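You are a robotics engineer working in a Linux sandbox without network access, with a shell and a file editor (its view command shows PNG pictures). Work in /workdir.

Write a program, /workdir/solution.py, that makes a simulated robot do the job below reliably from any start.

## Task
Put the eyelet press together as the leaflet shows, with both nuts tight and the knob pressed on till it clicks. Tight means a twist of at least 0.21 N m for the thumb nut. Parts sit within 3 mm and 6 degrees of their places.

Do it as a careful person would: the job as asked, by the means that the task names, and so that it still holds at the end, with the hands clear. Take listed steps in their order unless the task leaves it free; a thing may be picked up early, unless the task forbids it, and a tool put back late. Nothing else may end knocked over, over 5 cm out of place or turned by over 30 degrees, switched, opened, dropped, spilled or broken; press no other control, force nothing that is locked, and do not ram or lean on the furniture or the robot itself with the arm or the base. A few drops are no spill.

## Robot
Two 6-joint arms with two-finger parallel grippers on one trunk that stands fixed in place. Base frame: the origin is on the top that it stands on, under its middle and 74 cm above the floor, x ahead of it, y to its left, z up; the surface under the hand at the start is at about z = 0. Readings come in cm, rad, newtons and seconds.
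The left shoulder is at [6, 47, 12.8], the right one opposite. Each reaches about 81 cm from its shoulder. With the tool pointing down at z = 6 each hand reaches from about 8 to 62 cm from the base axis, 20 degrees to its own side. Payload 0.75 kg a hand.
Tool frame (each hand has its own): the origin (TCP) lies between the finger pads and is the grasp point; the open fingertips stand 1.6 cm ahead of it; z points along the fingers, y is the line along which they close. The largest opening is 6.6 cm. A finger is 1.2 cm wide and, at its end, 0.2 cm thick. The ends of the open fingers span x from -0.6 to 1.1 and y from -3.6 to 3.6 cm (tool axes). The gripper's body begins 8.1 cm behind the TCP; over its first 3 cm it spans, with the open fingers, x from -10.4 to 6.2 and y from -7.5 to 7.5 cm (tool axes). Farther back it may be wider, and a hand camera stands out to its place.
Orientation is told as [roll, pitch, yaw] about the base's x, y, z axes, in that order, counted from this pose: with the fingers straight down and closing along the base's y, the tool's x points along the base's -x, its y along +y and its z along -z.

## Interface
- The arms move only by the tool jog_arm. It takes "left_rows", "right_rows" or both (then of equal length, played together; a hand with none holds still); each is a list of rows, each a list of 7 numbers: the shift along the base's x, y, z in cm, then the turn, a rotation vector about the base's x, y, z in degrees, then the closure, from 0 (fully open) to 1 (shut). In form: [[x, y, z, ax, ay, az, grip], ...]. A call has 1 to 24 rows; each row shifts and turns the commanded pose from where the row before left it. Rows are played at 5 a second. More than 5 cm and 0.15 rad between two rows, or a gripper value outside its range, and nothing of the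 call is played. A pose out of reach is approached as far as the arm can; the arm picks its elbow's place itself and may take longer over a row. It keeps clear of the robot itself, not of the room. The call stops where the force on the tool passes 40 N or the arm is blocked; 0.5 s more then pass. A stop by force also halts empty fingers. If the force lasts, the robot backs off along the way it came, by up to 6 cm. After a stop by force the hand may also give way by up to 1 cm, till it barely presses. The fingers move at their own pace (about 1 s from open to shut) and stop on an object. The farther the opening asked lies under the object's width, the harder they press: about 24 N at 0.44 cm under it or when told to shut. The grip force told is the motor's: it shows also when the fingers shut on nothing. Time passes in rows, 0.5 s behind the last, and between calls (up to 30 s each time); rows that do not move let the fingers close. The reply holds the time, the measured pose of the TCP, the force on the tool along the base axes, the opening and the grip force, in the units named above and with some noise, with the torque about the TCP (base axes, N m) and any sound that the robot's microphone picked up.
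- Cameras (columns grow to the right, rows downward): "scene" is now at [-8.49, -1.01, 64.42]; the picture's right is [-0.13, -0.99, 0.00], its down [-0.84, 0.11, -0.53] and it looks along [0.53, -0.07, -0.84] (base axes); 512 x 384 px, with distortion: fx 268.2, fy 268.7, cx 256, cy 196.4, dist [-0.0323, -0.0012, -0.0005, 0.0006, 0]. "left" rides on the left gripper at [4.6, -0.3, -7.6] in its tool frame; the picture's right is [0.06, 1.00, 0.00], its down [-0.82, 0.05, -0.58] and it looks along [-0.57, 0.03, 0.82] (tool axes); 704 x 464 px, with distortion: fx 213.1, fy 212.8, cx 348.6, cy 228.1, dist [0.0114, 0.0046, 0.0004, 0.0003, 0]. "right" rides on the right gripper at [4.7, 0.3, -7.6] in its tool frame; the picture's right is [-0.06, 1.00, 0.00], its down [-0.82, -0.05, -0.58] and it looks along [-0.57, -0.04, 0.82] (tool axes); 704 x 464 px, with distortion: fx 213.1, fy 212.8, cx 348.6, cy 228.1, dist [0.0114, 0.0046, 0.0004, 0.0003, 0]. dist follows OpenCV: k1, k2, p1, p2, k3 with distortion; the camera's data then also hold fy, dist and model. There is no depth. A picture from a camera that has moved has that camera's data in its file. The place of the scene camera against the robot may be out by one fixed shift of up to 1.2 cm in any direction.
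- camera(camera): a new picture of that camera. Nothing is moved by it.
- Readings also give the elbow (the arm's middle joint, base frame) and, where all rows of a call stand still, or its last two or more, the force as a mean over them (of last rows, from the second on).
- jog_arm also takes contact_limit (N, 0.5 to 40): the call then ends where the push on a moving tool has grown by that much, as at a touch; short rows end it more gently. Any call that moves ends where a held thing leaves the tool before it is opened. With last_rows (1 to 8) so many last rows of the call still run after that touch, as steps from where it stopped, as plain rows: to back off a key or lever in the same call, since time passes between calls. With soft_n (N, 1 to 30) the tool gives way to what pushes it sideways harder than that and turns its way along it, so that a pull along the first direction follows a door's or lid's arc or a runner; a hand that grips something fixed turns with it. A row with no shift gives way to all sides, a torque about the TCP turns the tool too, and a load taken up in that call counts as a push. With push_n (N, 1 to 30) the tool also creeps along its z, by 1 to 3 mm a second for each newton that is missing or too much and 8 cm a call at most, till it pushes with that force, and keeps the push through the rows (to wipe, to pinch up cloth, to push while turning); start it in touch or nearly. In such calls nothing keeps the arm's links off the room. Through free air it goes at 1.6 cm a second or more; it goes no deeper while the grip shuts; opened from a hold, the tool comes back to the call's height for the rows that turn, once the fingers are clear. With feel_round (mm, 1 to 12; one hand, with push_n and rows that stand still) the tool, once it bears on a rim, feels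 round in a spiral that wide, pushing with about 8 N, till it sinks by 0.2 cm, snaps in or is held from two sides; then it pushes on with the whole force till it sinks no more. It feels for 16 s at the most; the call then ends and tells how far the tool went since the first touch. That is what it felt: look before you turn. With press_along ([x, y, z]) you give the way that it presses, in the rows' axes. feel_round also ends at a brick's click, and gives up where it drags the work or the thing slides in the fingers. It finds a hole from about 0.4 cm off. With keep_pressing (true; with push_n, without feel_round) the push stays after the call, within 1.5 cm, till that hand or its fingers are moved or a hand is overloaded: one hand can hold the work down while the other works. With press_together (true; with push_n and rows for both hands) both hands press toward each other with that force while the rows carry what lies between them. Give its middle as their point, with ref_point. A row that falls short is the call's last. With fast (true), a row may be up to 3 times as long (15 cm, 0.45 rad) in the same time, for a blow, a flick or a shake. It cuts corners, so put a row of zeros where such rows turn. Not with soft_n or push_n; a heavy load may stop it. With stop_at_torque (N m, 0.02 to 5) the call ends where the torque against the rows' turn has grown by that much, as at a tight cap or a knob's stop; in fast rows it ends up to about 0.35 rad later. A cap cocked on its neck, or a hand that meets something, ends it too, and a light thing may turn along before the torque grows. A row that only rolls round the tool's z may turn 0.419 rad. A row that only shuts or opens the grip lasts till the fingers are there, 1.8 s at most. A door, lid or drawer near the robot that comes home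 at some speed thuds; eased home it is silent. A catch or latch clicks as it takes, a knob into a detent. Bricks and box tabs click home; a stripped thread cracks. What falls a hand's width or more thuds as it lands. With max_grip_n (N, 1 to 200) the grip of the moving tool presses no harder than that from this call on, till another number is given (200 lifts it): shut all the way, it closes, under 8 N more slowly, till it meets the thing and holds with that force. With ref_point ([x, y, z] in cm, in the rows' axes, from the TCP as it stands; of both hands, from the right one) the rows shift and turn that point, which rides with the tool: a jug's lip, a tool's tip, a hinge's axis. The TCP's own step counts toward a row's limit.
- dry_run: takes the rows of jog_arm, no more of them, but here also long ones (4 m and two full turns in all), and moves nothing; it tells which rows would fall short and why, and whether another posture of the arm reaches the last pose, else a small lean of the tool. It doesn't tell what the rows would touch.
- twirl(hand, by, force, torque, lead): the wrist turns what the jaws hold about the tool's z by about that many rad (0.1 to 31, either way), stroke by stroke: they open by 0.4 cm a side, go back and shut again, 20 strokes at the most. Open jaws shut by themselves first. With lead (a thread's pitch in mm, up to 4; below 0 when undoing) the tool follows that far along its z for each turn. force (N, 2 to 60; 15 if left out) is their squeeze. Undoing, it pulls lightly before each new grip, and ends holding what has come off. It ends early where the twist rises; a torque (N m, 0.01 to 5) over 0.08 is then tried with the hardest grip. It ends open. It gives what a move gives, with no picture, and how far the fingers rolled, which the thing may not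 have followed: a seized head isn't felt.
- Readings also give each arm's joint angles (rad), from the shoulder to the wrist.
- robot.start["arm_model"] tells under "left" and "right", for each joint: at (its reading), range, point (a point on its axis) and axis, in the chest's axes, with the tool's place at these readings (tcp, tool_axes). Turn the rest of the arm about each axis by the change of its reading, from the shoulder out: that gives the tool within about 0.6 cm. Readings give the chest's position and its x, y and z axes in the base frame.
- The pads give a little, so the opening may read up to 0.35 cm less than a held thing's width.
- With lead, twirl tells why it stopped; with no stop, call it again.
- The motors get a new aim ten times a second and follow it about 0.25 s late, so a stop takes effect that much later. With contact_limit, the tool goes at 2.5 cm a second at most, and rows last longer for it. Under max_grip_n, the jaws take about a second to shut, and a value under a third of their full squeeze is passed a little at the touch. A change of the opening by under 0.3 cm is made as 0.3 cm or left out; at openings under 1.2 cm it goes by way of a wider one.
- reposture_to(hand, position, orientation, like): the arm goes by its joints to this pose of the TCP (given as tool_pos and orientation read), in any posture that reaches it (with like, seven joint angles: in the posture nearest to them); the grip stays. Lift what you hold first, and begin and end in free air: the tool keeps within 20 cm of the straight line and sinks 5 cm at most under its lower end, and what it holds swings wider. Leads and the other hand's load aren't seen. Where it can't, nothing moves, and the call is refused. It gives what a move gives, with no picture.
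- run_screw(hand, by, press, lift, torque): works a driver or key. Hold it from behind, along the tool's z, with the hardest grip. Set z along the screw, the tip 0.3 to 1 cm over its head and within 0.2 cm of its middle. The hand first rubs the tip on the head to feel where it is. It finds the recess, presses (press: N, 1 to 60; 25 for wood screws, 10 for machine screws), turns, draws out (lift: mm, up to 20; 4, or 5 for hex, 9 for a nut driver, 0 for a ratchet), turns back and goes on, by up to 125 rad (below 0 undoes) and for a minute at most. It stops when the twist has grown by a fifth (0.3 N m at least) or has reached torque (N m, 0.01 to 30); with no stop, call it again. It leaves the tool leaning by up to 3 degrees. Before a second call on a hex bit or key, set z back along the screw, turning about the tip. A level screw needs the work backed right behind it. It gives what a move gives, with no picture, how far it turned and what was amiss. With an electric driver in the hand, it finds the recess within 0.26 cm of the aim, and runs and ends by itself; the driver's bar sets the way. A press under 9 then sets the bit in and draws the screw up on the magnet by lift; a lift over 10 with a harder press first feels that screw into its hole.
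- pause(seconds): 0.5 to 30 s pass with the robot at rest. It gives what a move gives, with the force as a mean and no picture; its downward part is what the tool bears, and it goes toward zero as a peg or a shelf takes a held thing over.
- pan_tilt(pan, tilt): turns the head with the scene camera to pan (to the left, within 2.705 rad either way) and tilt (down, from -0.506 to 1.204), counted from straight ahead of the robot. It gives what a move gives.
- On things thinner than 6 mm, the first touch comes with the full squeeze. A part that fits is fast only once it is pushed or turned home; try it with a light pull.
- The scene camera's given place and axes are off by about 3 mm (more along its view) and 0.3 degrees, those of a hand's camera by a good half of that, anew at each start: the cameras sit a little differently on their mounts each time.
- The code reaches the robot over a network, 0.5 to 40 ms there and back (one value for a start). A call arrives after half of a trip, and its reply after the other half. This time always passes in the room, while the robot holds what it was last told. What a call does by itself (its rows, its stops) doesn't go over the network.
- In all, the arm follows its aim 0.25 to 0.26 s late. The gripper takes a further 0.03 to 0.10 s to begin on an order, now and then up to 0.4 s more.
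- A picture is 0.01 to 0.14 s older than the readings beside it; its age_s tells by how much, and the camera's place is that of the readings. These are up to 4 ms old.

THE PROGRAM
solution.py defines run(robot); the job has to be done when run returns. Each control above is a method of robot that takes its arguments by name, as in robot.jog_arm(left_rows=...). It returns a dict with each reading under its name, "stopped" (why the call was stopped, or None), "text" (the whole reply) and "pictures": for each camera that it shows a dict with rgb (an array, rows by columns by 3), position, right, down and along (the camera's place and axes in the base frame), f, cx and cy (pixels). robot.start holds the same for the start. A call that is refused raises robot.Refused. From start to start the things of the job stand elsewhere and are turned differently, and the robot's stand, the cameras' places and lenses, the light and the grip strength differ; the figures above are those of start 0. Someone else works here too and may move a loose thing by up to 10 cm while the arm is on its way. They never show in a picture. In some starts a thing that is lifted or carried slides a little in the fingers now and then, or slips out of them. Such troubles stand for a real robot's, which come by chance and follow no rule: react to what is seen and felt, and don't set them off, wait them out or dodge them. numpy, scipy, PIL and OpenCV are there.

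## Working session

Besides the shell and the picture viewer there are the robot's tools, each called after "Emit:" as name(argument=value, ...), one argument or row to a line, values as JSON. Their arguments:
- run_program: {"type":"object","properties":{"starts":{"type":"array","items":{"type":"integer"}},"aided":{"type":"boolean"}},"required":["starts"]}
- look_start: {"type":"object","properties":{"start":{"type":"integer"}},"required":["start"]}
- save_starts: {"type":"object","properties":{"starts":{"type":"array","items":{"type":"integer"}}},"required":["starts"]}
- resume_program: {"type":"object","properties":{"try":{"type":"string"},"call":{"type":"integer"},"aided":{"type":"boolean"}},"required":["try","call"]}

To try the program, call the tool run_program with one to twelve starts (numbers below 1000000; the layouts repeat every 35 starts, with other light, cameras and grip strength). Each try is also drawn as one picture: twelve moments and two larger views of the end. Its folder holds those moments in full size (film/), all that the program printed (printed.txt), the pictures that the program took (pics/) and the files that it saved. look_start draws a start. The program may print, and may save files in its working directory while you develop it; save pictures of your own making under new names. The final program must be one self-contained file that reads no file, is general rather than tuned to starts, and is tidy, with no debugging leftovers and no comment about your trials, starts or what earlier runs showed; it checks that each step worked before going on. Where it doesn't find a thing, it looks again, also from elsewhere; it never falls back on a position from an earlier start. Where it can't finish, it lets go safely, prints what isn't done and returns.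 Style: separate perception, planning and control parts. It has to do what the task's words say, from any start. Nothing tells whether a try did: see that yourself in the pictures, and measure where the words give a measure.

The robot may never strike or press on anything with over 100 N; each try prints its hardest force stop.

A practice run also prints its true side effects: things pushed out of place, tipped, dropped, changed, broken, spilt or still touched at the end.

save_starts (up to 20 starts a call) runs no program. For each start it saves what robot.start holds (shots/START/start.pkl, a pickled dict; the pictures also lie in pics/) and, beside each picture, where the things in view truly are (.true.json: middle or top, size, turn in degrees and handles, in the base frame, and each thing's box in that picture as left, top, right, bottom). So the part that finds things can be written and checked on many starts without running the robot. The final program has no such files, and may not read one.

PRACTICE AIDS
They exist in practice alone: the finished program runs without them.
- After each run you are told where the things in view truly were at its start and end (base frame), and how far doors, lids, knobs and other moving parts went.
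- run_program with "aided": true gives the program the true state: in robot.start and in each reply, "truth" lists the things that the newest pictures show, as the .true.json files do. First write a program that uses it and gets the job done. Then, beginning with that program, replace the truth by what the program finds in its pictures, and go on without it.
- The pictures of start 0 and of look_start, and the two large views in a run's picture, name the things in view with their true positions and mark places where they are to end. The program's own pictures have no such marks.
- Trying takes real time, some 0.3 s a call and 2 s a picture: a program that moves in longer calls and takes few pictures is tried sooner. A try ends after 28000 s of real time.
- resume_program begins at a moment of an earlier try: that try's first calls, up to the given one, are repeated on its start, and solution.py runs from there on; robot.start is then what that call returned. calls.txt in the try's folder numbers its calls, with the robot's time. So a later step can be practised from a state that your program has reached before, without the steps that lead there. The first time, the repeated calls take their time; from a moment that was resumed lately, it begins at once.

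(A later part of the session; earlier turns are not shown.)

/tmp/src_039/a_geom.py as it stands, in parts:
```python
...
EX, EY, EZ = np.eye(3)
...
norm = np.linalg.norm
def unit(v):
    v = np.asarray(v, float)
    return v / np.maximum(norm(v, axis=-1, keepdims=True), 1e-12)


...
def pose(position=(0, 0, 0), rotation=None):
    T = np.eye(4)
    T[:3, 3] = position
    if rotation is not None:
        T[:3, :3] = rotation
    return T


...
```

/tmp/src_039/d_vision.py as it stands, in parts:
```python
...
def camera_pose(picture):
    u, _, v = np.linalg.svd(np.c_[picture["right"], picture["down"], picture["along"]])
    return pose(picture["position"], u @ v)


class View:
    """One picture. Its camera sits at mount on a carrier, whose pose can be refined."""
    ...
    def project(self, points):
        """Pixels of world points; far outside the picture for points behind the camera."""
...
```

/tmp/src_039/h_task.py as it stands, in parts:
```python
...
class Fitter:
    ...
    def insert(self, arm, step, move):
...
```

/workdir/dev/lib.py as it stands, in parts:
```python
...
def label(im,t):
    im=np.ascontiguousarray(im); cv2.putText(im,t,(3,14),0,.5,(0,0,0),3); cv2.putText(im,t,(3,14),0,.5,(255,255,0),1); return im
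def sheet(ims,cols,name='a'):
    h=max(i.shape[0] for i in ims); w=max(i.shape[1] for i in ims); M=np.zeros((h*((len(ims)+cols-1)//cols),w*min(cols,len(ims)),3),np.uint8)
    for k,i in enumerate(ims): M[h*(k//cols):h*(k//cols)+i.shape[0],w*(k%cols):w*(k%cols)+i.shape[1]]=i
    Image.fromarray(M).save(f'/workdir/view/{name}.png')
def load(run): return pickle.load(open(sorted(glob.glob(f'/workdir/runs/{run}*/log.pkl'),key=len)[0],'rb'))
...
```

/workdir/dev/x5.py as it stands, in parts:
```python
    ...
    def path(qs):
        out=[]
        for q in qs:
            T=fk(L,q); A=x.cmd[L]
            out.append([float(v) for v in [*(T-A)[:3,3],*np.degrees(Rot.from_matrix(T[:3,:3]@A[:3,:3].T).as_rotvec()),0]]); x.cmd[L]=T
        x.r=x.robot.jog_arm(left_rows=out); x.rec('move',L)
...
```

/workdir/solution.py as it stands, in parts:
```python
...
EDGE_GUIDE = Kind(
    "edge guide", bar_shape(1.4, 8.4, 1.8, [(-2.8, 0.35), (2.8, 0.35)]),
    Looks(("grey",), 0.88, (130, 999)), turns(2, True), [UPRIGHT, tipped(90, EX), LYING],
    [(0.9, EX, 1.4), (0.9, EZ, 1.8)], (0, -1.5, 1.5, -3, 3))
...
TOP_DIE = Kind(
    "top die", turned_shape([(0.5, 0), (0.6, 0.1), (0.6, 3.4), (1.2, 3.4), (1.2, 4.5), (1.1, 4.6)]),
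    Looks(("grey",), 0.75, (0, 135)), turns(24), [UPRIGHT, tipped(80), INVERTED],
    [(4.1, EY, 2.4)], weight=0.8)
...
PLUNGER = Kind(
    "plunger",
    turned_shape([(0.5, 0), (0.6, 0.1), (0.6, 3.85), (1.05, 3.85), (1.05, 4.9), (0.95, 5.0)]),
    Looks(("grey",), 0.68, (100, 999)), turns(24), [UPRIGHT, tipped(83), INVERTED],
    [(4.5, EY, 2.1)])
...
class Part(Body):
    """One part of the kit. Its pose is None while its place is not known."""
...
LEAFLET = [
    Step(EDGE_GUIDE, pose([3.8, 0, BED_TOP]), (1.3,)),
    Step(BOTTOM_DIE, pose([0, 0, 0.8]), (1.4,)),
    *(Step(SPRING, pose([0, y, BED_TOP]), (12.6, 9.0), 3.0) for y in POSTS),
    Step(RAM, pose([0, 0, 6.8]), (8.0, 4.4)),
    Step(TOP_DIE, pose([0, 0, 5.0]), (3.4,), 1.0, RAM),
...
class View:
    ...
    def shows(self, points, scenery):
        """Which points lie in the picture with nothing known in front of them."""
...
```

Emit:
run_program(
  starts=[358571,495473,17632,692772,236667,763840,403288,993325,489169,336963,876892,670085],
)

```text
start 358571: the program ran to its end; ended at 1026 s after 686 calls; force stops 0; side effects: none; picture: runs/039_start358571/film.png
truly, at the start (base frame, cm): bottom die middle [22.0, 18.0, 5.2], turned -90.0 degrees; edge guide middle [2.4, 19.6, 0.9], turned -12.0 degrees; return spring middle [14.2, 31.7, 3.2], turned -56.0 degrees; return spring middle [-0.3, 32.5, 2.3], turned 72.0 degrees; ram bar middle [35.6, 33.5, 1.7], turned -164.0 degrees; top die middle [32.5, 25.2, 3.2], turned -156.0 degrees; press head middle [27.1, -34.9, 4.0], turned -85.0 degrees; plunger middle [24.1, 39.3, 3.4], turned 12.0 degrees; cam lever middle [35.1, -9.1, 5.5], turned 22.0 degrees; pivot pin middle [23.6, -24.0, 3.1], turned -92.0 degrees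; thumb nut middle [5.9, -4.4, 1.3], turned -84.0 degrees; thumb nut middle [16.0, -19.5, 1.7], turned -161.0 degrees; lever knob middle [11.5, -25.5, 2.7], turned 160.0 degrees; press leaflet middle [52.6, 3.7, 13.3], turned -92.0 degrees; press kit board middle [24.0, 2.0, 2.5], turned -90.0 degrees; press bed middle [19.0, 2.0, 8.3], turned -90.0 degrees
truly, at the end (base frame, cm): bottom die middle [19.0, 2.0, 3.4], turned -76.0 degrees; edge guide middle [22.8, 1.9, 4.0], turned -90.0 degrees; return spring middle [19.0, 8.3, 5.4], turned 24.0 degrees; return spring middle [19.0, -4.2, 5.4], turned -142.0 degrees; ram bar middle [19.0, 2.0, 8.5], turned 90.0 degrees; press head middle [18.9, 1.9, 15.2], turned -90.0 degrees; plunger middle [18.9, 1.9, 13.0], turned 37.0 degrees; cam lever middle [19.0, 2.0, 20.1], turned 90.0 degrees; pivot pin middle [18.3, 2.0, 17.0], turned -90.0 degrees; thumb nut middle [19.0, 8.2, 14.6], turned -106.0 degrees; thumb nut middle [19.0, -4.2, 14.6], turned 164.0 degrees; lever knob middle [19.0, 2.0, 25.3], turned -111.0 degrees; lining middle [2.9, -70.6, 1.5], its own corners [[-0.9, -73.6, 0.1], [-5.9, -66.9, 0.1], [-0.9, -66.7, 2.8], [11.1, -78.1, 0.1]], 31% lying open; roll of pouch cloth middle [45.4, -70.0, 4.2], turned -180.0 degrees; packing card middle [47.5, 79.8, 6.4], turned 0.0 degrees
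thumb nut: tight at 0.38 N m
thumb nut: tight at 0.39 N m
The eyelet press is put together.

start 495473: the program ran to its end; ended at 941 s after 695 calls; force stops 0; side effects: none; picture: runs/039_start495473/film.png
truly, at the start (base frame, cm): bottom die middle [32.0, 8.0, 5.2], turned -90.0 degrees; edge guide middle [12.9, 14.1, 0.9], turned 106.0 degrees; return spring middle [26.2, 19.5, 3.2], turned -154.0 degrees; return spring middle [27.2, 24.0, 3.2], turned -72.0 degrees; ram bar middle [42.5, 17.0, 1.7], turned -90.0 degrees; top die middle [47.5, 16.5, 3.2], turned 56.0 degrees; press head middle [41.2, -44.3, 4.0], turned 51.0 degrees; plunger middle [34.6, 22.7, 3.5], turned -179.0 degrees; cam lever middle [32.2, -21.6, 5.5], turned 22.0 degrees; pivot pin middle [33.6, -34.0, 3.1], turned -92.0 degrees; thumb nut middle [22.1, -31.8, 1.7], turned 162.0 degrees; thumb nut middle [13.8, -26.1, 0.8], turned -55.0 degrees; lever knob middle [22.3, -44.8, 2.7], turned 98.0 degrees; packing card middle [57.5, 69.8, 6.4], turned 0.0 degrees; packing card middle [57.5, 73.4, 6.4], turned 0.0 degrees; packing card middle [57.5, 77.0, 6.4], turned 0.0 degrees
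truly, at the end (base frame, cm): bottom die middle [29.1, -7.9, 3.4], turned -136.0 degrees; edge guide middle [32.9, -7.9, 4.0], turned 90.0 degrees; return spring middle [29.1, -1.6, 5.4], turned -126.0 degrees; return spring middle [29.1, -14.2, 5.4], turned -178.0 degrees; ram bar middle [29.1, -8.0, 8.5], turned -90.0 degrees; top die middle [29.1, -8.0, 8.2], turned 11.0 degrees; press head middle [29.1, -8.0, 15.2], turned 90.0 degrees; plunger middle [29.1, -8.0, 13.0], turned 2.0 degrees; cam lever middle [29.1, -7.8, 20.1], turned 90.0 degrees; pivot pin middle [28.4, -7.9, 17.0], turned -90.0 degrees; thumb nut middle [29.0, -14.1, 14.6], turned -175.0 degrees; thumb nut middle [29.1, -1.7, 14.6], turned -94.0 degrees; lever knob middle [29.1, -7.8, 25.3], turned -95.0 degrees; lining middle [12.9, -80.6, 1.5], its own corners [[9.1, -83.6, 0.1], [4.1, -76.9, 0.1], [9.2, -76.7, 2.8], [21.1, -88.1, 0.1]], 31% lying open
thumb nut: tight at 0.53 N m
thumb nut: tight at 0.52 N m
The eyelet press is put together.

start 17632: the program ran to its end; ended at 981 s after 718 calls; force stops 0; side effects: none; picture: runs/039_start17632/film.png
truly, at the start (base frame, cm): bottom die middle [22.0, 18.0, 5.2], turned -90.0 degrees; edge guide middle [3.0, 19.0, 0.9], turned 1.0 degrees; return spring middle [18.5, 35.1, 3.2], turned 58.0 degrees; return spring middle [16.4, 29.2, 3.2], turned 44.0 degrees; ram bar middle [32.5, 27.0, 1.7], turned -90.0 degrees; top die middle [26.4, 35.4, 3.2], turned -86.0 degrees; press head middle [35.0, -25.2, 4.0], turned 119.0 degrees; plunger middle [37.6, 34.4, 3.4], turned -119.0 degrees; cam lever middle [30.4, -6.2, 5.5], turned -121.0 degrees; pivot pin middle [23.6, -24.0, 3.1], turned -92.0 degrees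; thumb nut middle [8.0, -11.9, 1.7], turned 51.0 degrees; thumb nut middle [8.0, -17.2, 1.7], turned 135.0 degrees; lever knob middle [10.8, -24.2, 2.7], turned 40.0 degrees; press leaflet middle [52.7, 1.0, 13.3], turned -91.0 degrees; press kit board middle [24.0, 2.0, 2.5], turned -90.0 degrees; press bed middle [19.0, 2.0, 8.3], turned -90.0 degrees
truly, at the end (base frame, cm): bottom die middle [18.9, 2.0, 3.4], turned -77.0 degrees; edge guide middle [22.8, 2.1, 4.0], turned 90.0 degrees; return spring middle [19.0, -4.1, 5.4], turned 135.0 degrees; return spring middle [19.0, 8.3, 5.4], turned -62.0 degrees; ram bar middle [18.9, 2.1, 8.5], turned -90.0 degrees; press head middle [18.9, 2.1, 15.2], turned 90.0 degrees; plunger middle [18.9, 2.0, 13.0], turned -101.0 degrees; cam lever middle [18.9, 2.0, 20.1], turned -90.0 degrees; pivot pin middle [18.3, 2.0, 17.0], turned -90.0 degrees; thumb nut middle [19.0, 8.3, 14.6], turned 88.0 degrees; thumb nut middle [19.0, -4.1, 14.6], turned 73.0 degrees; lever knob middle [18.9, 1.9, 25.3], turned -42.0 degrees; lining middle [2.9, -70.6, 1.5], its own corners [[-0.9, -73.6, 0.1], [-5.9, -66.9, 0.1], [-0.9, -66.7, 2.8], [11.1, -78.1, 0.1]], 31% lying open; roll of pouch cloth middle [45.4, -70.0, 4.2], turned -180.0 degrees; packing card middle [47.5, 79.8, 6.4], turned 0.0 degrees
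thumb nut: the thumb nut is not where it was
thumb nut: tight at 0.57 N m
thumb nut: stopped in row 1 (right hand): the held thing left the tool; the commanded pose is now the measured one
thumb nut: tight at 0.50 N m
The eyelet press is put together.

start 692772: the program ran to its end; ended at 971 s after 703 calls; force stops 0; side effects: none; picture: runs/039_start692772/film.png
truly, at the start (base frame, cm): bottom die middle [32.0, 13.0, 5.2], turned -90.0 degrees; edge guide middle [26.2, 34.0, 1.8], turned -50.0 degrees; return spring middle [12.0, 14.3, 2.3], turned 104.0 degrees; return spring middle [20.8, 15.2, 3.2], turned 79.0 degrees; ram bar middle [47.2, 28.1, 1.7], turned -22.0 degrees; top die middle [32.8, 34.6, 3.2], turned -116.0 degrees; press head middle [49.1, -34.8, 4.0], turned 114.0 degrees; plunger middle [38.7, 20.7, 3.4], turned -155.0 degrees; cam lever middle [41.6, -16.5, 5.5], turned 21.0 degrees; pivot pin middle [33.6, -29.0, 3.1], turned -92.0 degrees; thumb nut middle [10.9, -16.4, 0.8], turned 159.0 degrees; thumb nut middle [16.0, -27.5, 0.8], turned 66.0 degrees; lever knob middle [20.6, -39.4, 2.7], turned 69.0 degrees; packing card middle [57.5, 74.8, 6.4], turned 0.0 degrees; packing card middle [57.5, 78.4, 6.4], turned 0.0 degrees; press bed middle [29.0, -3.0, 8.3], turned -90.0 degrees
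truly, at the end (base frame, cm): bottom die middle [29.0, -2.9, 3.4], turned -76.0 degrees; edge guide middle [32.9, -3.0, 4.0], turned -90.0 degrees; return spring middle [28.9, -9.2, 5.4], turned 87.0 degrees; return spring middle [29.1, 3.1, 5.4], turned 47.0 degrees; ram bar middle [29.0, -2.9, 8.5], turned -90.0 degrees; top die middle [29.0, -3.0, 8.2], turned -141.0 degrees; press head middle [29.0, -3.0, 15.2], turned -90.0 degrees; plunger middle [29.0, -3.1, 13.0], turned 33.0 degrees; cam lever middle [29.0, -3.0, 20.1], turned 90.0 degrees; pivot pin middle [28.3, -3.0, 17.0], turned -90.0 degrees; thumb nut middle [29.0, 3.2, 14.6], turned 86.0 degrees; thumb nut middle [29.0, -9.2, 14.6], turned 99.0 degrees; lever knob middle [29.0, -3.0, 25.3], turned -36.0 degrees; lining middle [12.9, -75.6, 1.5], its own corners [[9.1, -78.6, 0.1], [4.1, -71.9, 0.1], [9.1, -71.7, 2.8], [21.1, -83.1, 0.1]], 31% lying open
thumb nut: tight at 0.46 N m
thumb nut: tight at 0.58 N m
The eyelet press is put together.

start 236667: the program ran to its end; ended at 1024 s after 732 calls; force stops 0; side effects: none; picture: runs/039_start236667/film.png
truly, at the start (base frame, cm): bottom die middle [32.0, 18.0, 5.2], turned -90.0 degrees; edge guide middle [22.9, 39.4, 1.8], turned 97.0 degrees; return spring middle [14.2, 36.5, 1.1], turned -88.0 degrees; return spring middle [27.0, 32.3, 3.2], turned -27.0 degrees; ram bar middle [46.1, 36.1, 1.7], turned -67.0 degrees; top die middle [36.5, 27.1, 3.2], turned -149.0 degrees; press head middle [38.8, -33.9, 4.0], turned 167.0 degrees; plunger middle [34.3, 34.0, 3.4], turned 8.0 degrees; cam lever middle [42.1, 5.7, 5.5], turned -98.0 degrees; pivot pin middle [33.6, -24.0, 3.1], turned -92.0 degrees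; thumb nut middle [17.8, -19.7, 1.7], turned -125.0 degrees; thumb nut middle [16.6, -11.8, 1.2], turned -54.0 degrees; lever knob middle [18.6, -28.1, 2.7], turned -54.0 degrees; press bed middle [29.0, 2.0, 8.3], turned -90.0 degrees; press kit board middle [34.0, 2.0, 2.5], turned -90.0 degrees; press leaflet middle [62.5, 2.0, 13.3], turned -90.0 degrees
truly, at the end (base frame, cm): bottom die middle [28.9, 2.0, 3.4], turned -90.0 degrees; edge guide middle [32.7, 2.0, 4.0], turned 90.0 degrees; return spring middle [28.9, -4.2, 5.4], turned 166.0 degrees; return spring middle [29.0, 8.2, 5.4], turned -102.0 degrees; ram bar middle [29.0, 1.9, 8.5], turned -90.0 degrees; press head middle [28.9, 2.0, 15.2], turned -90.0 degrees; plunger middle [28.9, 2.0, 13.0], turned 82.0 degrees; cam lever middle [28.9, 1.9, 20.1], turned -90.0 degrees; pivot pin middle [28.2, 2.0, 17.0], turned -90.0 degrees; thumb nut middle [29.0, -4.2, 14.6], turned -169.0 degrees; thumb nut middle [29.0, 8.2, 14.6], turned -174.0 degrees; lever knob middle [28.9, 1.9, 25.3], turned 39.0 degrees; lining middle [12.9, -70.6, 1.5], its own corners [[9.1, -73.6, 0.1], [4.1, -66.9, 0.1], [9.2, -66.7, 2.8], [21.1, -78.1, 0.1]], 31% lying open
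return spring: the return spring is not where it was
thumb nut: tight at 0.36 N m
thumb nut: tight at 0.46 N m
The eyelet press is put together.

start 763840: the program ran to its end; ended at 885 s after 633 calls; force stops 0; side effects: none; picture: runs/039_start763840/film.png
truly, at the start (base frame, cm): bottom die middle [27.0, 13.0, 5.2], turned -90.0 degrees; edge guide middle [15.3, 32.3, 1.8], turned -54.0 degrees; return spring middle [21.7, 14.9, 3.2], turned 108.0 degrees; return spring middle [8.5, 18.6, 2.3], turned 45.0 degrees; ram bar middle [41.3, 28.5, 1.7], turned -64.0 degrees; top die middle [30.9, 33.9, 3.2], turned 144.0 degrees; press head middle [27.9, -40.6, 4.0], turned 79.0 degrees; plunger middle [29.8, 28.9, 3.4], turned 144.0 degrees; cam lever middle [36.1, -3.3, 5.5], turned 163.0 degrees; pivot pin middle [28.6, -29.0, 3.1], turned -92.0 degrees; thumb nut middle [15.4, -26.5, 1.7], turned 1.0 degrees; thumb nut middle [7.7, -24.0, 0.8], turned -30.0 degrees; lever knob middle [7.1, -31.8, 1.8], turned 28.0 degrees; packing card middle [52.5, 74.8, 6.4], turned 0.0 degrees; packing card middle [52.5, 78.4, 6.4], turned 0.0 degrees; press bed middle [24.0, -3.0, 8.3], turned -90.0 degrees
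truly, at the end (base frame, cm): bottom die middle [24.0, -3.1, 3.4], turned -75.0 degrees; return spring middle [24.0, 3.2, 5.4], turned 65.0 degrees; return spring middle [24.0, -9.3, 5.4], turned -2.0 degrees; ram bar middle [24.0, -3.1, 8.5], turned -90.0 degrees; press head middle [24.0, -3.0, 15.2], turned 90.0 degrees; cam lever middle [24.0, -2.9, 20.1], turned 90.0 degrees; pivot pin middle [23.2, -2.9, 17.0], turned -90.0 degrees; thumb nut middle [24.0, 3.2, 14.6], turned -84.0 degrees; thumb nut middle [24.0, -9.2, 14.6], turned -77.0 degrees; lever knob middle [24.0, -2.9, 25.3], turned -122.0 degrees; lining middle [7.9, -75.6, 1.5], its own corners [[4.1, -78.6, 0.1], [-0.9, -71.9, 0.1], [4.2, -71.7, 2.8], [16.1, -83.1, 0.1]], 31% lying open; packing card middle [52.5, 74.8, 6.4], turned 0.0 degrees; roll of pouch cloth middle [50.4, -75.0, 4.2], turned -180.0 degrees
thumb nut: tight at 0.54 N m
thumb nut: tight at 0.43 N m
The eyelet press is put together.

start 403288: the program ran to its end; ended at 976 s after 706 calls; force stops 0; side effects: none; picture: runs/039_start403288/film.png
truly, at the start (base frame, cm): bottom die middle [32.0, 18.0, 5.2], turned -90.0 degrees; edge guide middle [1.7, 27.7, 0.9], turned -114.0 degrees; return spring middle [22.2, 30.1, 3.2], turned -150.0 degrees; return spring middle [11.2, 23.8, 2.3], turned -146.0 degrees; ram bar middle [48.1, 33.4, 1.7], turned -98.0 degrees; top die middle [41.7, 26.0, 3.2], turned 173.0 degrees; press head middle [46.0, -29.0, 4.0], turned -104.0 degrees; plunger middle [34.6, 29.0, 3.5], turned 100.0 degrees; cam lever middle [44.1, -4.0, 5.5], turned 81.0 degrees; pivot pin middle [33.6, -24.0, 3.1], turned -92.0 degrees; thumb nut middle [17.9, -0.1, 1.7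], turned 124.0 degrees; thumb nut middle [16.9, -5.2, 1.3], turned -89.0 degrees; lever knob middle [19.6, -32.6, 2.7], turned -137.0 degrees; press bed middle [29.0, 2.0, 8.3], turned -90.0 degrees; press kit board middle [34.0, 2.0, 2.5], turned -90.0 degrees; press leaflet middle [62.0, 1.0, 13.3], turned -90.0 degrees
truly, at the end (base frame, cm): bottom die middle [29.0, 1.9, 3.4], turned -79.0 degrees; edge guide middle [32.8, 1.9, 4.0], turned -90.0 degrees; return spring middle [29.0, 8.2, 5.4], turned 114.0 degrees; return spring middle [29.0, -4.3, 5.4], turned 168.0 degrees; ram bar middle [29.0, 1.9, 8.5], turned -90.0 degrees; press head middle [29.0, 2.0, 15.2], turned -90.0 degrees; plunger middle [29.0, 2.0, 13.0], turned -169.0 degrees; cam lever middle [29.0, 2.1, 20.1], turned 90.0 degrees; pivot pin middle [28.3, 2.1, 17.0], turned -90.0 degrees; thumb nut middle [29.0, 8.2, 14.6], turned 118.0 degrees; thumb nut middle [29.0, -4.2, 14.6], turned -35.0 degrees; lever knob middle [29.0, 2.1, 25.3], turned -20.0 degrees; lining middle [12.9, -70.6, 1.5], its own corners [[9.1, -73.6, 0.1], [4.1, -66.9, 0.1], [9.2, -66.7, 2.8], [21.1, -78.1, 0.1]], 31% lying open
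edge guide: the edge guide is not where it was
thumb nut: tight at 0.51 N m
thumb nut: tight at 0.55 N m
The eyelet press is put together.

start 993325: the program ran to its end; ended at 936 s after 679 calls; force stops 0; side effects: none; picture: runs/039_start993325/film.png
truly, at the start (base frame, cm): bottom die middle [32.0, 13.0, 5.2], turned -90.0 degrees; edge guide middle [25.4, 23.8, 1.8], turned -126.0 degrees; return spring middle [5.0, 13.1, 2.3], turned 111.0 degrees; return spring middle [19.9, 22.9, 3.2], turned -179.0 degrees; ram bar middle [38.1, 21.8, 1.7], turned 92.0 degrees; top die middle [47.3, 25.3, 3.2], turned 25.0 degrees; press head middle [47.7, -30.0, 4.0], turned -5.0 degrees; plunger middle [47.1, 30.9, 3.4], turned -97.0 degrees; cam lever middle [49.0, -11.4, 5.5], turned -17.0 degrees; pivot pin middle [33.6, -29.0, 3.1], turned -92.0 degrees; thumb nut middle [27.5, -24.1, 1.7], turned -118.0 degrees; thumb nut middle [16.3, -13.1, 1.0], turned 171.0 degrees; lever knob middle [17.9, -40.1, 2.7], turned 78.0 degrees; press bed middle [29.0, -3.0, 8.3], turned -90.0 degrees; press kit board middle [34.0, -3.0, 2.5], turned -90.0 degrees; press leaflet middle [63.0, -3.0, 13.3], turned -89.0 degrees
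truly, at the end (base frame, cm): bottom die middle [28.9, -2.9, 3.4], turned -90.0 degrees; edge guide middle [32.8, -2.9, 4.0], turned -90.0 degrees; return spring middle [28.9, -9.0, 5.4], turned 83.0 degrees; return spring middle [29.0, 3.3, 5.4], turned 136.0 degrees; ram bar middle [28.9, -2.9, 8.5], turned 90.0 degrees; top die middle [29.0, -2.8, 8.2], turned -5.0 degrees; press head middle [29.0, -2.8, 15.2], turned 90.0 degrees; plunger middle [29.0, -2.9, 13.0], turned 146.0 degrees; cam lever middle [29.0, -2.9, 20.1], turned 89.0 degrees; pivot pin middle [28.3, -2.9, 17.0], turned -90.0 degrees; thumb nut middle [28.9, -9.1, 14.6], turned -120.0 degrees; thumb nut middle [29.0, 3.3, 14.6], turned 25.0 degrees; lever knob middle [29.0, -2.9, 25.3], turned -12.0 degrees; lining middle [12.9, -75.6, 1.5], its own corners [[9.1, -78.6, 0.1], [4.1, -71.9, 0.1], [9.1, -71.7, 2.8], [21.1, -83.1, 0.1]], 31% lying open
thumb nut: tight at 0.38 N m
thumb nut: tight at 0.41 N m
The eyelet press is put together.

start 489169: the program ran to its end; ended at 1044 s after 752 calls; force stops 0; side effects: none; picture: runs/039_start489169/film.png
truly, at the start (base frame, cm): bottom die middle [32.0, 18.0, 5.2], turned -90.0 degrees; edge guide middle [10.8, 18.4, 0.9], turned -153.0 degrees; return spring middle [26.6, 30.1, 3.2], turned 61.0 degrees; return spring middle [8.4, 31.6, 2.3], turned -11.0 degrees; ram bar middle [42.5, 27.0, 1.7], turned -90.0 degrees; top die middle [49.5, 26.3, 3.2], turned -16.0 degrees; press head middle [36.0, -34.6, 4.0], turned -74.0 degrees; plunger middle [37.3, 34.1, 3.4], turned 174.0 degrees; cam lever middle [37.4, -15.0, 5.5], turned 130.0 degrees; pivot pin middle [33.6, -24.0, 3.1], turned -92.0 degrees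; thumb nut middle [16.6, -19.4, 1.1], turned -79.0 degrees; thumb nut middle [12.1, -13.1, 0.8], turned 51.0 degrees; lever knob middle [17.0, -36.9, 1.8], turned 180.0 degrees; press bed middle [29.0, 2.0, 8.3], turned -90.0 degrees; press kit board middle [34.0, 2.0, 2.5], turned -90.0 degrees; press leaflet middle [63.1, 0.7, 13.3], turned -89.0 degrees
truly, at the end (base frame, cm): bottom die middle [29.0, 2.1, 3.4], turned -91.0 degrees; edge guide middle [32.8, 2.1, 4.0], turned -90.0 degrees; return spring middle [29.1, 8.3, 5.4], turned 83.0 degrees; return spring middle [29.0, -4.1, 5.4], turned -124.0 degrees; ram bar middle [29.0, 2.1, 8.5], turned -90.0 degrees; press head middle [29.0, 2.1, 15.2], turned -90.0 degrees; plunger middle [29.0, 2.1, 13.0], turned -162.0 degrees; cam lever middle [29.0, 2.0, 20.1], turned 91.0 degrees; pivot pin middle [28.3, 2.1, 17.0], turned -89.0 degrees; thumb nut middle [29.0, -4.1, 14.6], turned 146.0 degrees; thumb nut middle [29.0, 8.3, 14.6], turned 46.0 degrees; lever knob middle [29.0, 2.0, 25.3], turned -16.0 degrees; lining middle [12.9, -70.6, 1.5], its own corners [[9.1, -73.6, 0.1], [4.1, -66.9, 0.1], [9.1, -66.7, 2.8], [21.1, -78.1, 0.1]], 31% lying open
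thumb nut: tight at 0.44 N m
thumb nut: tight at 0.51 N m
The eyelet press is put together.

start 336963: the program ran to its end; ended at 972 s after 717 calls; force stops 0; side effects: none; picture: runs/039_start336963/film.png
truly, at the start (base frame, cm): bottom die middle [32.0, 18.0, 5.2], turned -90.0 degrees; edge guide middle [1.7, 27.7, 0.9], turned -114.0 degrees; return spring middle [22.2, 30.1, 3.2], turned -150.0 degrees; return spring middle [11.2, 23.8, 2.3], turned -146.0 degrees; ram bar middle [48.1, 33.4, 1.7], turned -98.0 degrees; top die middle [41.7, 26.0, 3.2], turned 173.0 degrees; press head middle [46.0, -29.0, 4.0], turned -104.0 degrees; plunger middle [34.6, 29.0, 3.5], turned 100.0 degrees; cam lever middle [44.1, -4.0, 5.5], turned 81.0 degrees; pivot pin middle [33.6, -24.0, 3.1], turned -92.0 degrees; thumb nut middle [17.9, -0.1, 1.7], turned 124.0 degrees; thumb nut middle [16.9, -5.2, 1.3], turned -89.0 degrees; lever knob middle [19.6, -32.6, 2.7], turned -137.0 degrees; press bed middle [29.0, 2.0, 8.3], turned -90.0 degrees; press kit board middle [34.0, 2.0, 2.5], turned -90.0 degrees; press leaflet middle [62.0, 1.0, 13.3], turned -90.0 degrees
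truly, at the end (base frame, cm): bottom die middle [29.1, 2.0, 3.4], turned -92.0 degrees; return spring middle [28.9, 8.2, 5.4], turned 118.0 degrees; return spring middle [29.1, -4.2, 5.4], turned 158.0 degrees; ram bar middle [29.0, 2.1, 8.5], turned -90.0 degrees; press head middle [29.0, 2.0, 15.2], turned -90.0 degrees; plunger middle [29.0, 2.0, 13.0], turned 178.0 degrees; cam lever middle [29.1, 2.0, 20.1], turned 90.0 degrees; pivot pin middle [28.4, 2.0, 17.0], turned -90.0 degrees; thumb nut middle [29.0, 8.2, 14.6], turned 118.0 degrees; thumb nut middle [29.0, -4.2, 14.6], turned -34.0 degrees; lever knob middle [29.1, 2.0, 25.3], turned 137.0 degrees; lining middle [12.9, -70.6, 1.5], its own corners [[9.1, -73.6, 0.1], [4.1, -66.9, 0.1], [9.2, -66.7, 2.8], [21.1, -78.1, 0.1]], 31% lying open
press head: the press head is not where it was
thumb nut: tight at 0.46 N m
thumb nut: tight at 0.52 N m
The eyelet press is put together.

start 876892: the program ran to its end; ended at 976 s after 730 calls; force stops 0; side effects: none; picture: runs/039_start876892/film.png
truly, at the start (base frame, cm): bottom die middle [32.0, 18.0, 5.2], turned -90.0 degrees; edge guide middle [16.5, 31.3, 1.6], turned -166.0 degrees; return spring middle [24.9, 22.8, 3.2], turned 69.0 degrees; return spring middle [17.6, 18.7, 3.2], turned 66.0 degrees; ram bar middle [36.7, 35.9, 1.7], turned 6.0 degrees; top die middle [49.3, 25.0, 3.2], turned 95.0 degrees; press head middle [42.3, -28.7, 4.0], turned 103.0 degrees; plunger middle [35.5, 26.5, 3.4], turned 38.0 degrees; cam lever middle [40.7, -1.0, 5.5], turned 74.0 degrees; pivot pin middle [33.6, -24.0, 3.1], turned -92.0 degrees; thumb nut middle [25.6, -11.4, 1.7], turned 77.0 degrees; thumb nut middle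 [18.8, -0.4, 1.7], turned 49.0 degrees; lever knob middle [7.9, -25.1, 1.5], turned 78.0 degrees; press bed middle [29.0, 2.0, 8.3], turned -90.0 degrees; press kit board middle [34.0, 2.0, 2.5], turned -90.0 degrees; press leaflet middle [62.1, 3.4, 13.3], turned -89.0 degrees
truly, at the end (base frame, cm): bottom die middle [29.0, 1.9, 3.4], turned -87.0 degrees; return spring middle [29.0, 8.3, 5.4], turned 19.0 degrees; return spring middle [29.0, -4.3, 5.4], turned 118.0 degrees; ram bar middle [29.0, 1.9, 8.5], turned -90.0 degrees; top die middle [29.0, 1.9, 8.2], turned 81.0 degrees; press head middle [29.0, 1.9, 15.2], turned 90.0 degrees; cam lever middle [29.0, 1.9, 20.1], turned 90.0 degrees; pivot pin middle [28.4, 1.9, 17.0], turned -90.0 degrees; thumb nut middle [29.0, -4.2, 14.6], turned -43.0 degrees; thumb nut middle [29.0, 8.2, 14.6], turned 55.0 degrees; lever knob middle [29.0, 1.9, 25.3], turned 155.0 degrees; lining middle [12.9, -70.6, 1.5], its own corners [[9.1, -73.6, 0.1], [4.1, -66.9, 0.1], [9.1, -66.7, 2.8], [21.1, -78.1, 0.1]], 31% lying open
thumb nut: tight at 0.48 N m
thumb nut: tight at 0.46 N m
The eyelet press is put together.

start 670085: the program ran to its end; ended at 1162 s after 830 calls; force stops 0; side effects: none; picture: runs/039_start670085/film.png
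truly, at the start (base frame, cm): bottom die middle [27.0, 18.0, 5.2], turned -90.0 degrees; edge guide middle [13.4, 33.8, 1.8], turned 36.0 degrees; return spring middle [24.0, 24.1, 3.2], turned 93.0 degrees; return spring middle [14.2, 24.0, 3.2], turned -113.0 degrees; ram bar middle [38.3, 31.2, 1.7], turned 78.0 degrees; top die middle [32.5, 30.4, 3.2], turned -169.0 degrees; press head middle [39.0, -23.0, 4.0], turned -90.0 degrees; plunger middle [49.1, 28.1, 0.9], turned -73.0 degrees; cam lever middle [33.7, 2.3, 5.5], turned 59.0 degrees; pivot pin middle [28.6, -24.0, 3.1], turned -92.0 degrees; thumb nut middle [20.7, -15.9, 1.7], turned -73.0 degrees; thumb nut middle [15.6, -12.7, 1.7], turned 140.0 degrees; lever knob middle [3.2, -33.9, 1.5], turned 92.0 degrees; press bed middle [24.0, 2.0, 8.3], turned -90.0 degrees; press kit board middle [29.0, 2.0, 2.5], turned -90.0 degrees; press leaflet middle [58.0, 2.5, 13.3], turned -89.0 degrees
truly, at the end (base frame, cm): bottom die middle [24.0, 2.0, 3.4], turned -74.0 degrees; edge guide middle [27.8, 2.1, 4.0], turned -90.0 degrees; return spring middle [23.9, 8.3, 5.4], turned 30.0 degrees; return spring middle [23.9, -4.1, 5.4], turned -180.0 degrees; ram bar middle [24.0, 2.0, 8.5], turned 90.0 degrees; top die middle [24.0, 2.0, 8.2], turned 145.0 degrees; press head middle [24.0, 2.1, 15.2], turned -90.0 degrees; plunger middle [24.0, 2.1, 13.0], turned -105.0 degrees; cam lever middle [24.0, 2.1, 20.1], turned 90.0 degrees; pivot pin middle [23.3, 2.1, 17.0], turned -90.0 degrees; thumb nut middle [24.0, -4.2, 14.6], turned -135.0 degrees; thumb nut middle [24.0, 8.2, 14.6], turned 163.0 degrees; lever knob middle [24.0, 2.1, 25.3], turned 168.0 degrees; lining middle [7.9, -70.6, 1.5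], its own corners [[4.1, -73.6, 0.1], [-0.9, -66.9, 0.1], [4.2, -66.7, 2.8], [16.1, -78.1, 0.1]], 31% lying open; roll of pouch cloth middle [50.4, -70.0, 4.2], turned -180.0 degrees
thumb nut: tight at 0.39 N m
thumb nut: tight at 0.42 N m
The eyelet press is put together.
```

View /workdir/runs/039_start763840/film.png

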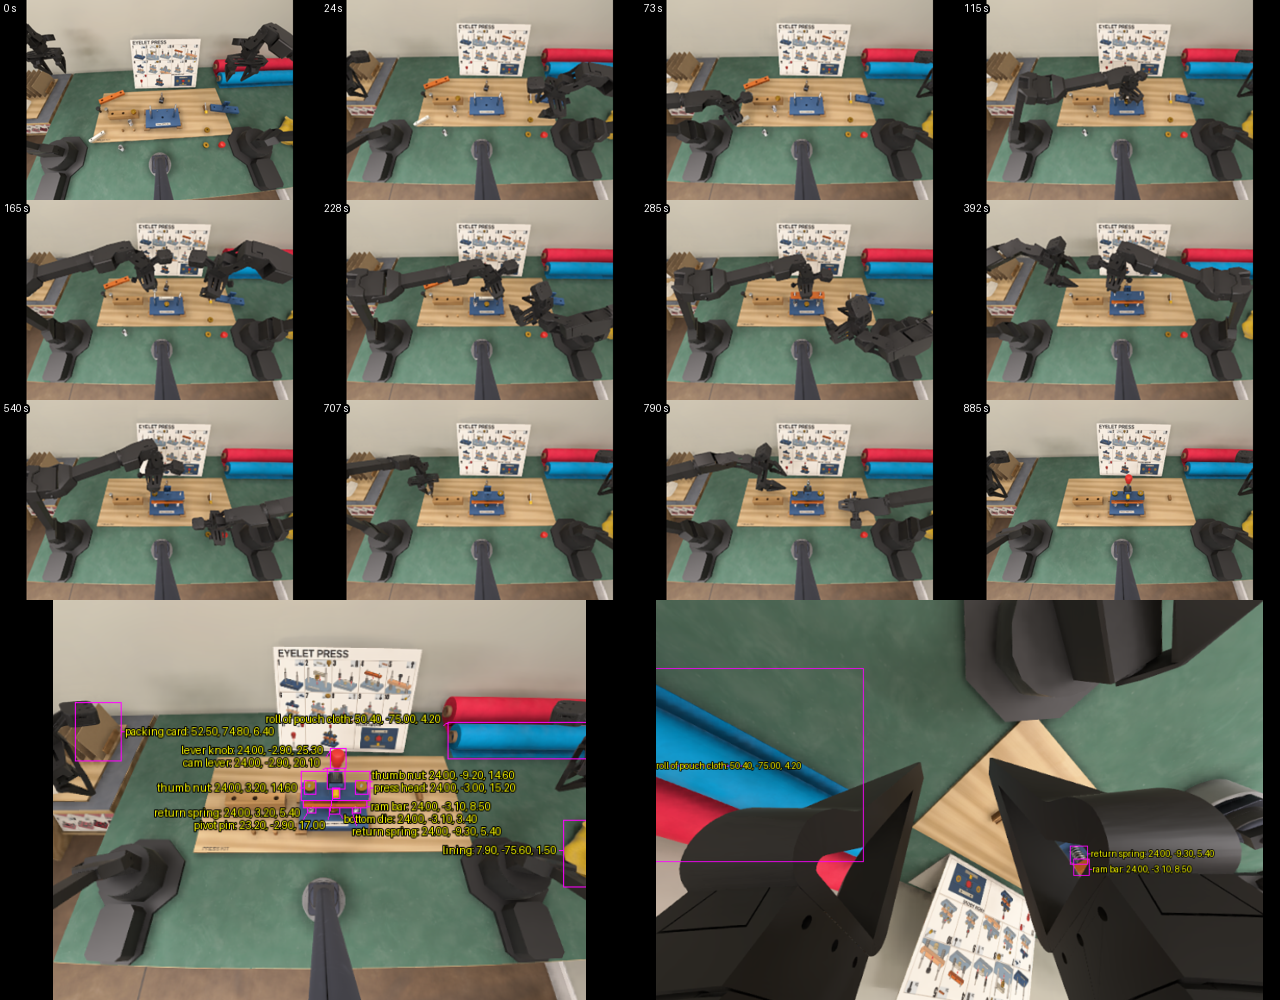

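```bash
cd /workdir; ls runs/039_start763840; ls runs/039_start763840/pics | tail -8; ls runs/039_start763840/film; tail -15 runs/039_start763840/calls.txt | cut -c1-200
```

```text
calls.txt
film
film.png
pics
printed.txt
solution.py
665_left.json
665_left.png
666_right.json
666_right.png
681_left.json
681_left.png
682_right.json
682_right.png
00_0s.png
01_24s.png
02_73s.png
03_115s.png
04_165s.png
05_228s.png
06_285s.png
07_392s.png
08_540s.png
09_707s.png
10_790s.png
11_885s.png
619 864.1 s jog_arm
620 865.1 s jog_arm
621 866.0 s jog_arm
622 867.0 s jog_arm
623 868.3 s jog_arm
624 869.6 s jog_arm
625 871.0 s jog_arm
626 872.3 s jog_arm
627 873.6 s jog_arm
628 875.4 s jog_arm
629 877.4 s jog_arm
630 877.5 s camera
631 877.6 s camera
632 881.5 s jog_arm
633 885.1 s jog_arm
```

```bash
cd /workdir && cat runs/039_start763840/pics/682_right.json | head -c 600; cat > dev/t47.py <<'EOF'
exec(open('/workdir/dev/lib.py').read())
beds={358571:(19,2),495473:(29,-8),17632:(19,2),692772:(29,-3),236667:(29,2),763840:(24,-3),403288:(29,2),993325:(29,-3),489169:(29,2),336963:(29,2),876892:(29,2),670085:(24,2)}
def crop(f,c,half=(13,15),H=330):
    j=json.load(open(f[:-3]+'json')); j['rgb']=np.array(Image.open(f).convert('RGB')); v=View(j,camera_pose(j),pose(),[])
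    s=unit(c-v.eye); r=unit(np.cross(s,EZ)); d=np.cross(s,r); W=int(H*half[0]/half[1])
    X,Y=np.meshgrid(np.linspace(-half[0],half[0],W),np.linspace(-half[1],half[1],H))
    p=v.project(c+X[...,None]*r+Y[...,None]*d).astype(np.float32)
    return cv2.remap(v.rgb,p[...,0],p[...,1],cv2.INTER_CUBIC),v
ims=[]
for s,(x,y) in beds.items():
    fs=sorted(glob.glob(f'runs/039_start{s}/pics/*t.png'),key=lambda f:int(os.path.basename(f).split('_')[0]))[-2:]
    c=np.array([x,y,12.]); cs=[crop(f,c) for f in fs]
    ims.append(label(max(cs,key=lambda t:norm((t[1].eye-c)[:2]))[0],str(s)))
sheet(ims,4)
EOF
python3 dev/t47.py
```

```text
{"position": [24.06, -2.81, 38.33], "right": [0.8935, 0.4491, 0.0023], "down": [0.4298, -0.8565, 0.2856], "along": [0.1302, -0.2542, -0.9583], "f": 213.1, "cx": 348.6, "cy": 228.1, "fy": 212.8, "dist": [0.0114, 0.0046, 0.0004, 0.0003, 0], "model": "radial", "age_s": 0.026}
```

View /workdir/view/a.png

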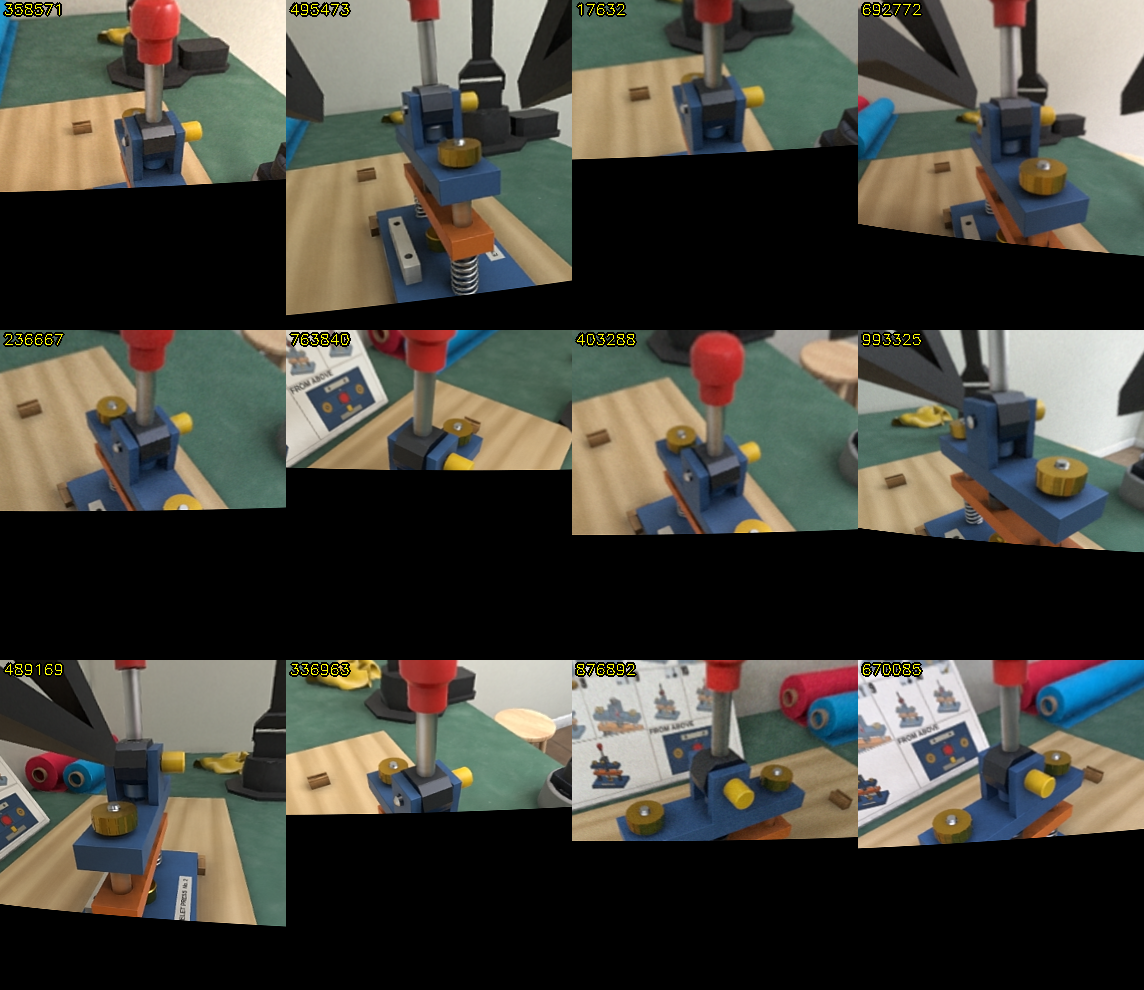

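```bash
cd /workdir && cat > dev/t48.py <<'EOF'
src=open('/workdir/dev/t47.py').read(); exec(src[:src.index('ims=[]')])
miss=[(s,TOP_DIE) for s in (358571,17632,236667,763840,403288,489169,336963)]+[(s,EDGE_GUIDE) for s in (763840,336963,876892)]+[(s,PLUNGER) for s in (763840,876892)]
ims=[]
for s,kind in miss:
    B=pose([*beds[s],.9]); parts=[Part(st.kind,B@st.seat) for st in LEAFLET]; p=next(q for q in parts if q.kind is kind)
    fs=sorted(glob.glob(f'runs/039_start{s}/pics/*t.png'),key=lambda f:int(os.path.basename(f).split('_')[0]))
    best=[]
    late=fs[-16:] if kind is PLUNGER else fs[-30:]
    for k,f in enumerate(late):
        j=json.load(open(f[:-3]+'json')); j['rgb']=np.zeros((464,704,3),np.uint8); v=View(j,camera_pose(j),pose(),[])
        pts=p.skeleton; seen=v.shows(pts,[q for q in parts if q is not p])
        if seen.any():
            px=np.rint(v.project(pts[seen])).astype(int); rgb=np.array(Image.open(f).convert('RGB'))
            best.append(((rgb[px[:,1],px[:,0]].max(1)>45).sum()/norm(v.eye-p.middle),f))
    f=max(best)[1]
    ims.append(label(crop(f,p.middle,(6,6),280)[0],f'{s} {kind.name} {os.path.basename(f)[:3]}/{os.path.basename(fs[-1])[:3]}'))
sheet(ims,4)
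EOF
python3 dev/t48.py; cmp solution.py runs/039_start763840/solution.py && echo same; tail -n 5 runs/039_start17632/printed.txt
```

```text
same
thumb nut: the thumb nut is not where it was
thumb nut: tight at 0.57 N m
thumb nut: stopped in row 1 (right hand): the held thing left the tool; the commanded pose is now the measured one
thumb nut: tight at 0.50 N m
The eyelet press is put together.
```

View /workdir/view/a.png

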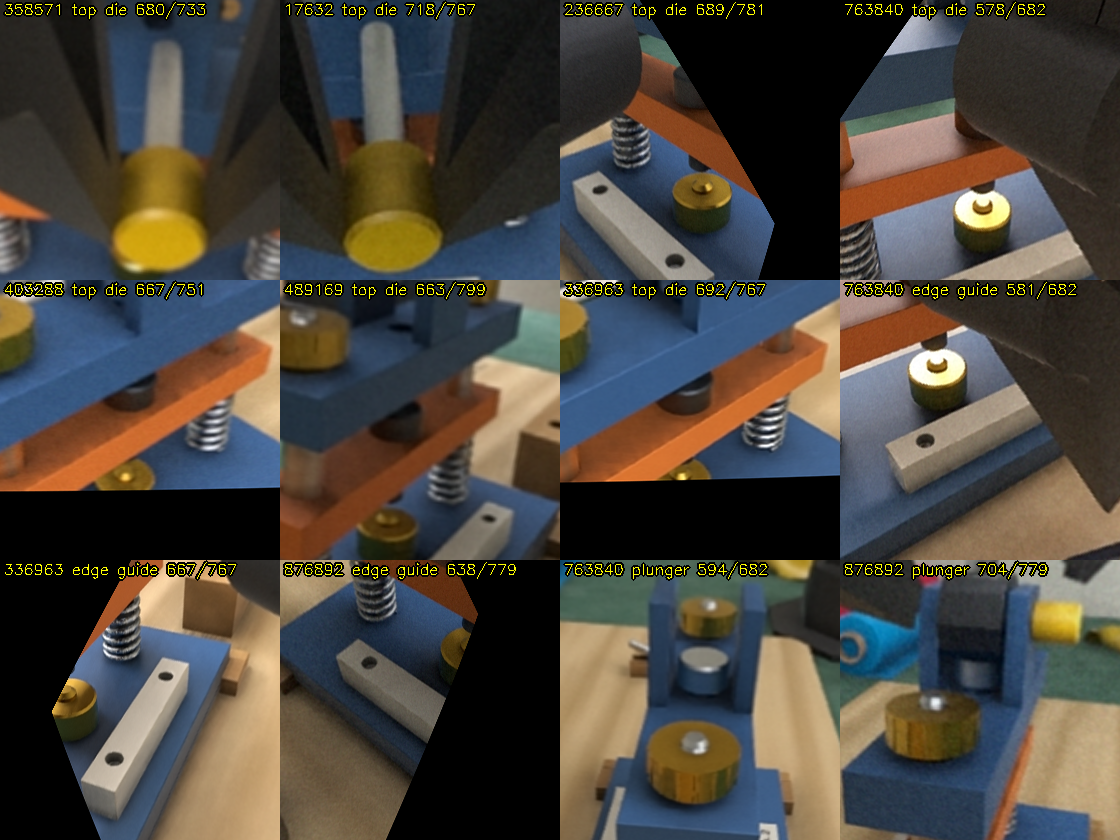

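```bash
cd /workdir && grep -v "jog_arm$\|camera$" runs/039_start17632/calls.txt | cut -c1-160 | head -50; ls runs/039_start17632/pics/*.png | wc -l; ls runs/039_start17632/pics/*scene.png
```

```text
1 0.8 s reposture_to
3 1.6 s reposture_to
7 7.7 s pan_tilt
9 9.1 s pan_tilt
44 73.1 s dry_run
70 108.2 s dry_run
97 145.8 s dry_run
142 196.6 s dry_run
187 242.8 s dry_run
228 286.7 s dry_run
257 318.9 s dry_run
288 365.7 s dry_run
291 367.9 s reposture_to
292 368.7 s reposture_to
295 376.3 s pan_tilt
332 433.0 s dry_run
436 592.3 s dry_run
445 601.5 s reposture_to
446 602.3 s reposture_to
451 611.8 s pan_tilt
488 666.5 s dry_run
600 827.1 s dry_run
627 866.1 s dry_run
655 899.8 s dry_run
690 945.6 s dry_run
149
runs/039_start17632/pics/000_scene.png
runs/039_start17632/pics/009_scene.png
runs/039_start17632/pics/011_scene.png
runs/039_start17632/pics/331_scene.png
runs/039_start17632/pics/495_scene.png
```

```bash
cd /workdir && python3 - <<'EOF'
exec(open('/workdir/dev/lib.py').read())
d='runs/039_start17632/pics/'
fs=sorted(glob.glob(d+'*.png')); fs=[f for f in fs if 470<=int(os.path.basename(f)[:3])<=495]; print(fs)
ims=[label(cv2.resize(np.array(Image.open(f).convert('RGB'))[190:340,220:420],(480,360),interpolation=cv2.INTER_CUBIC),os.path.basename(f)) for f in (d+'331_scene.png',d+'495_scene.png')]
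ims.insert(1,label(cv2.resize(np.array(Image.open(fs[-2]).convert('RGB')),(480,316)),os.path.basename(fs[-2])))
sheet(ims,3)
EOF
```

```text
['runs/039_start17632/pics/473_left.png', 'runs/039_start17632/pics/474_right.png', 'runs/039_start17632/pics/478_right.png', 'runs/039_start17632/pics/481_right.png', 'runs/039_start17632/pics/495_scene.png']
```

View /workdir/view/a.png

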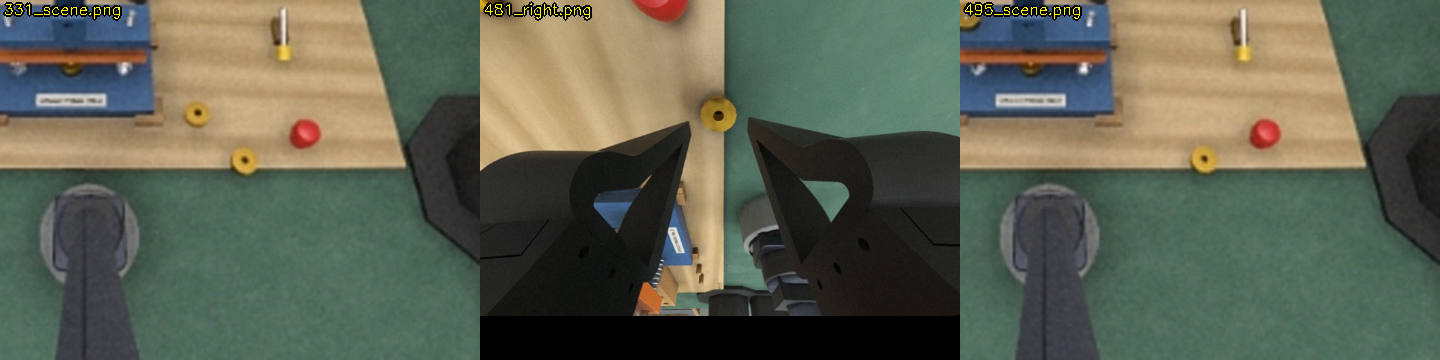

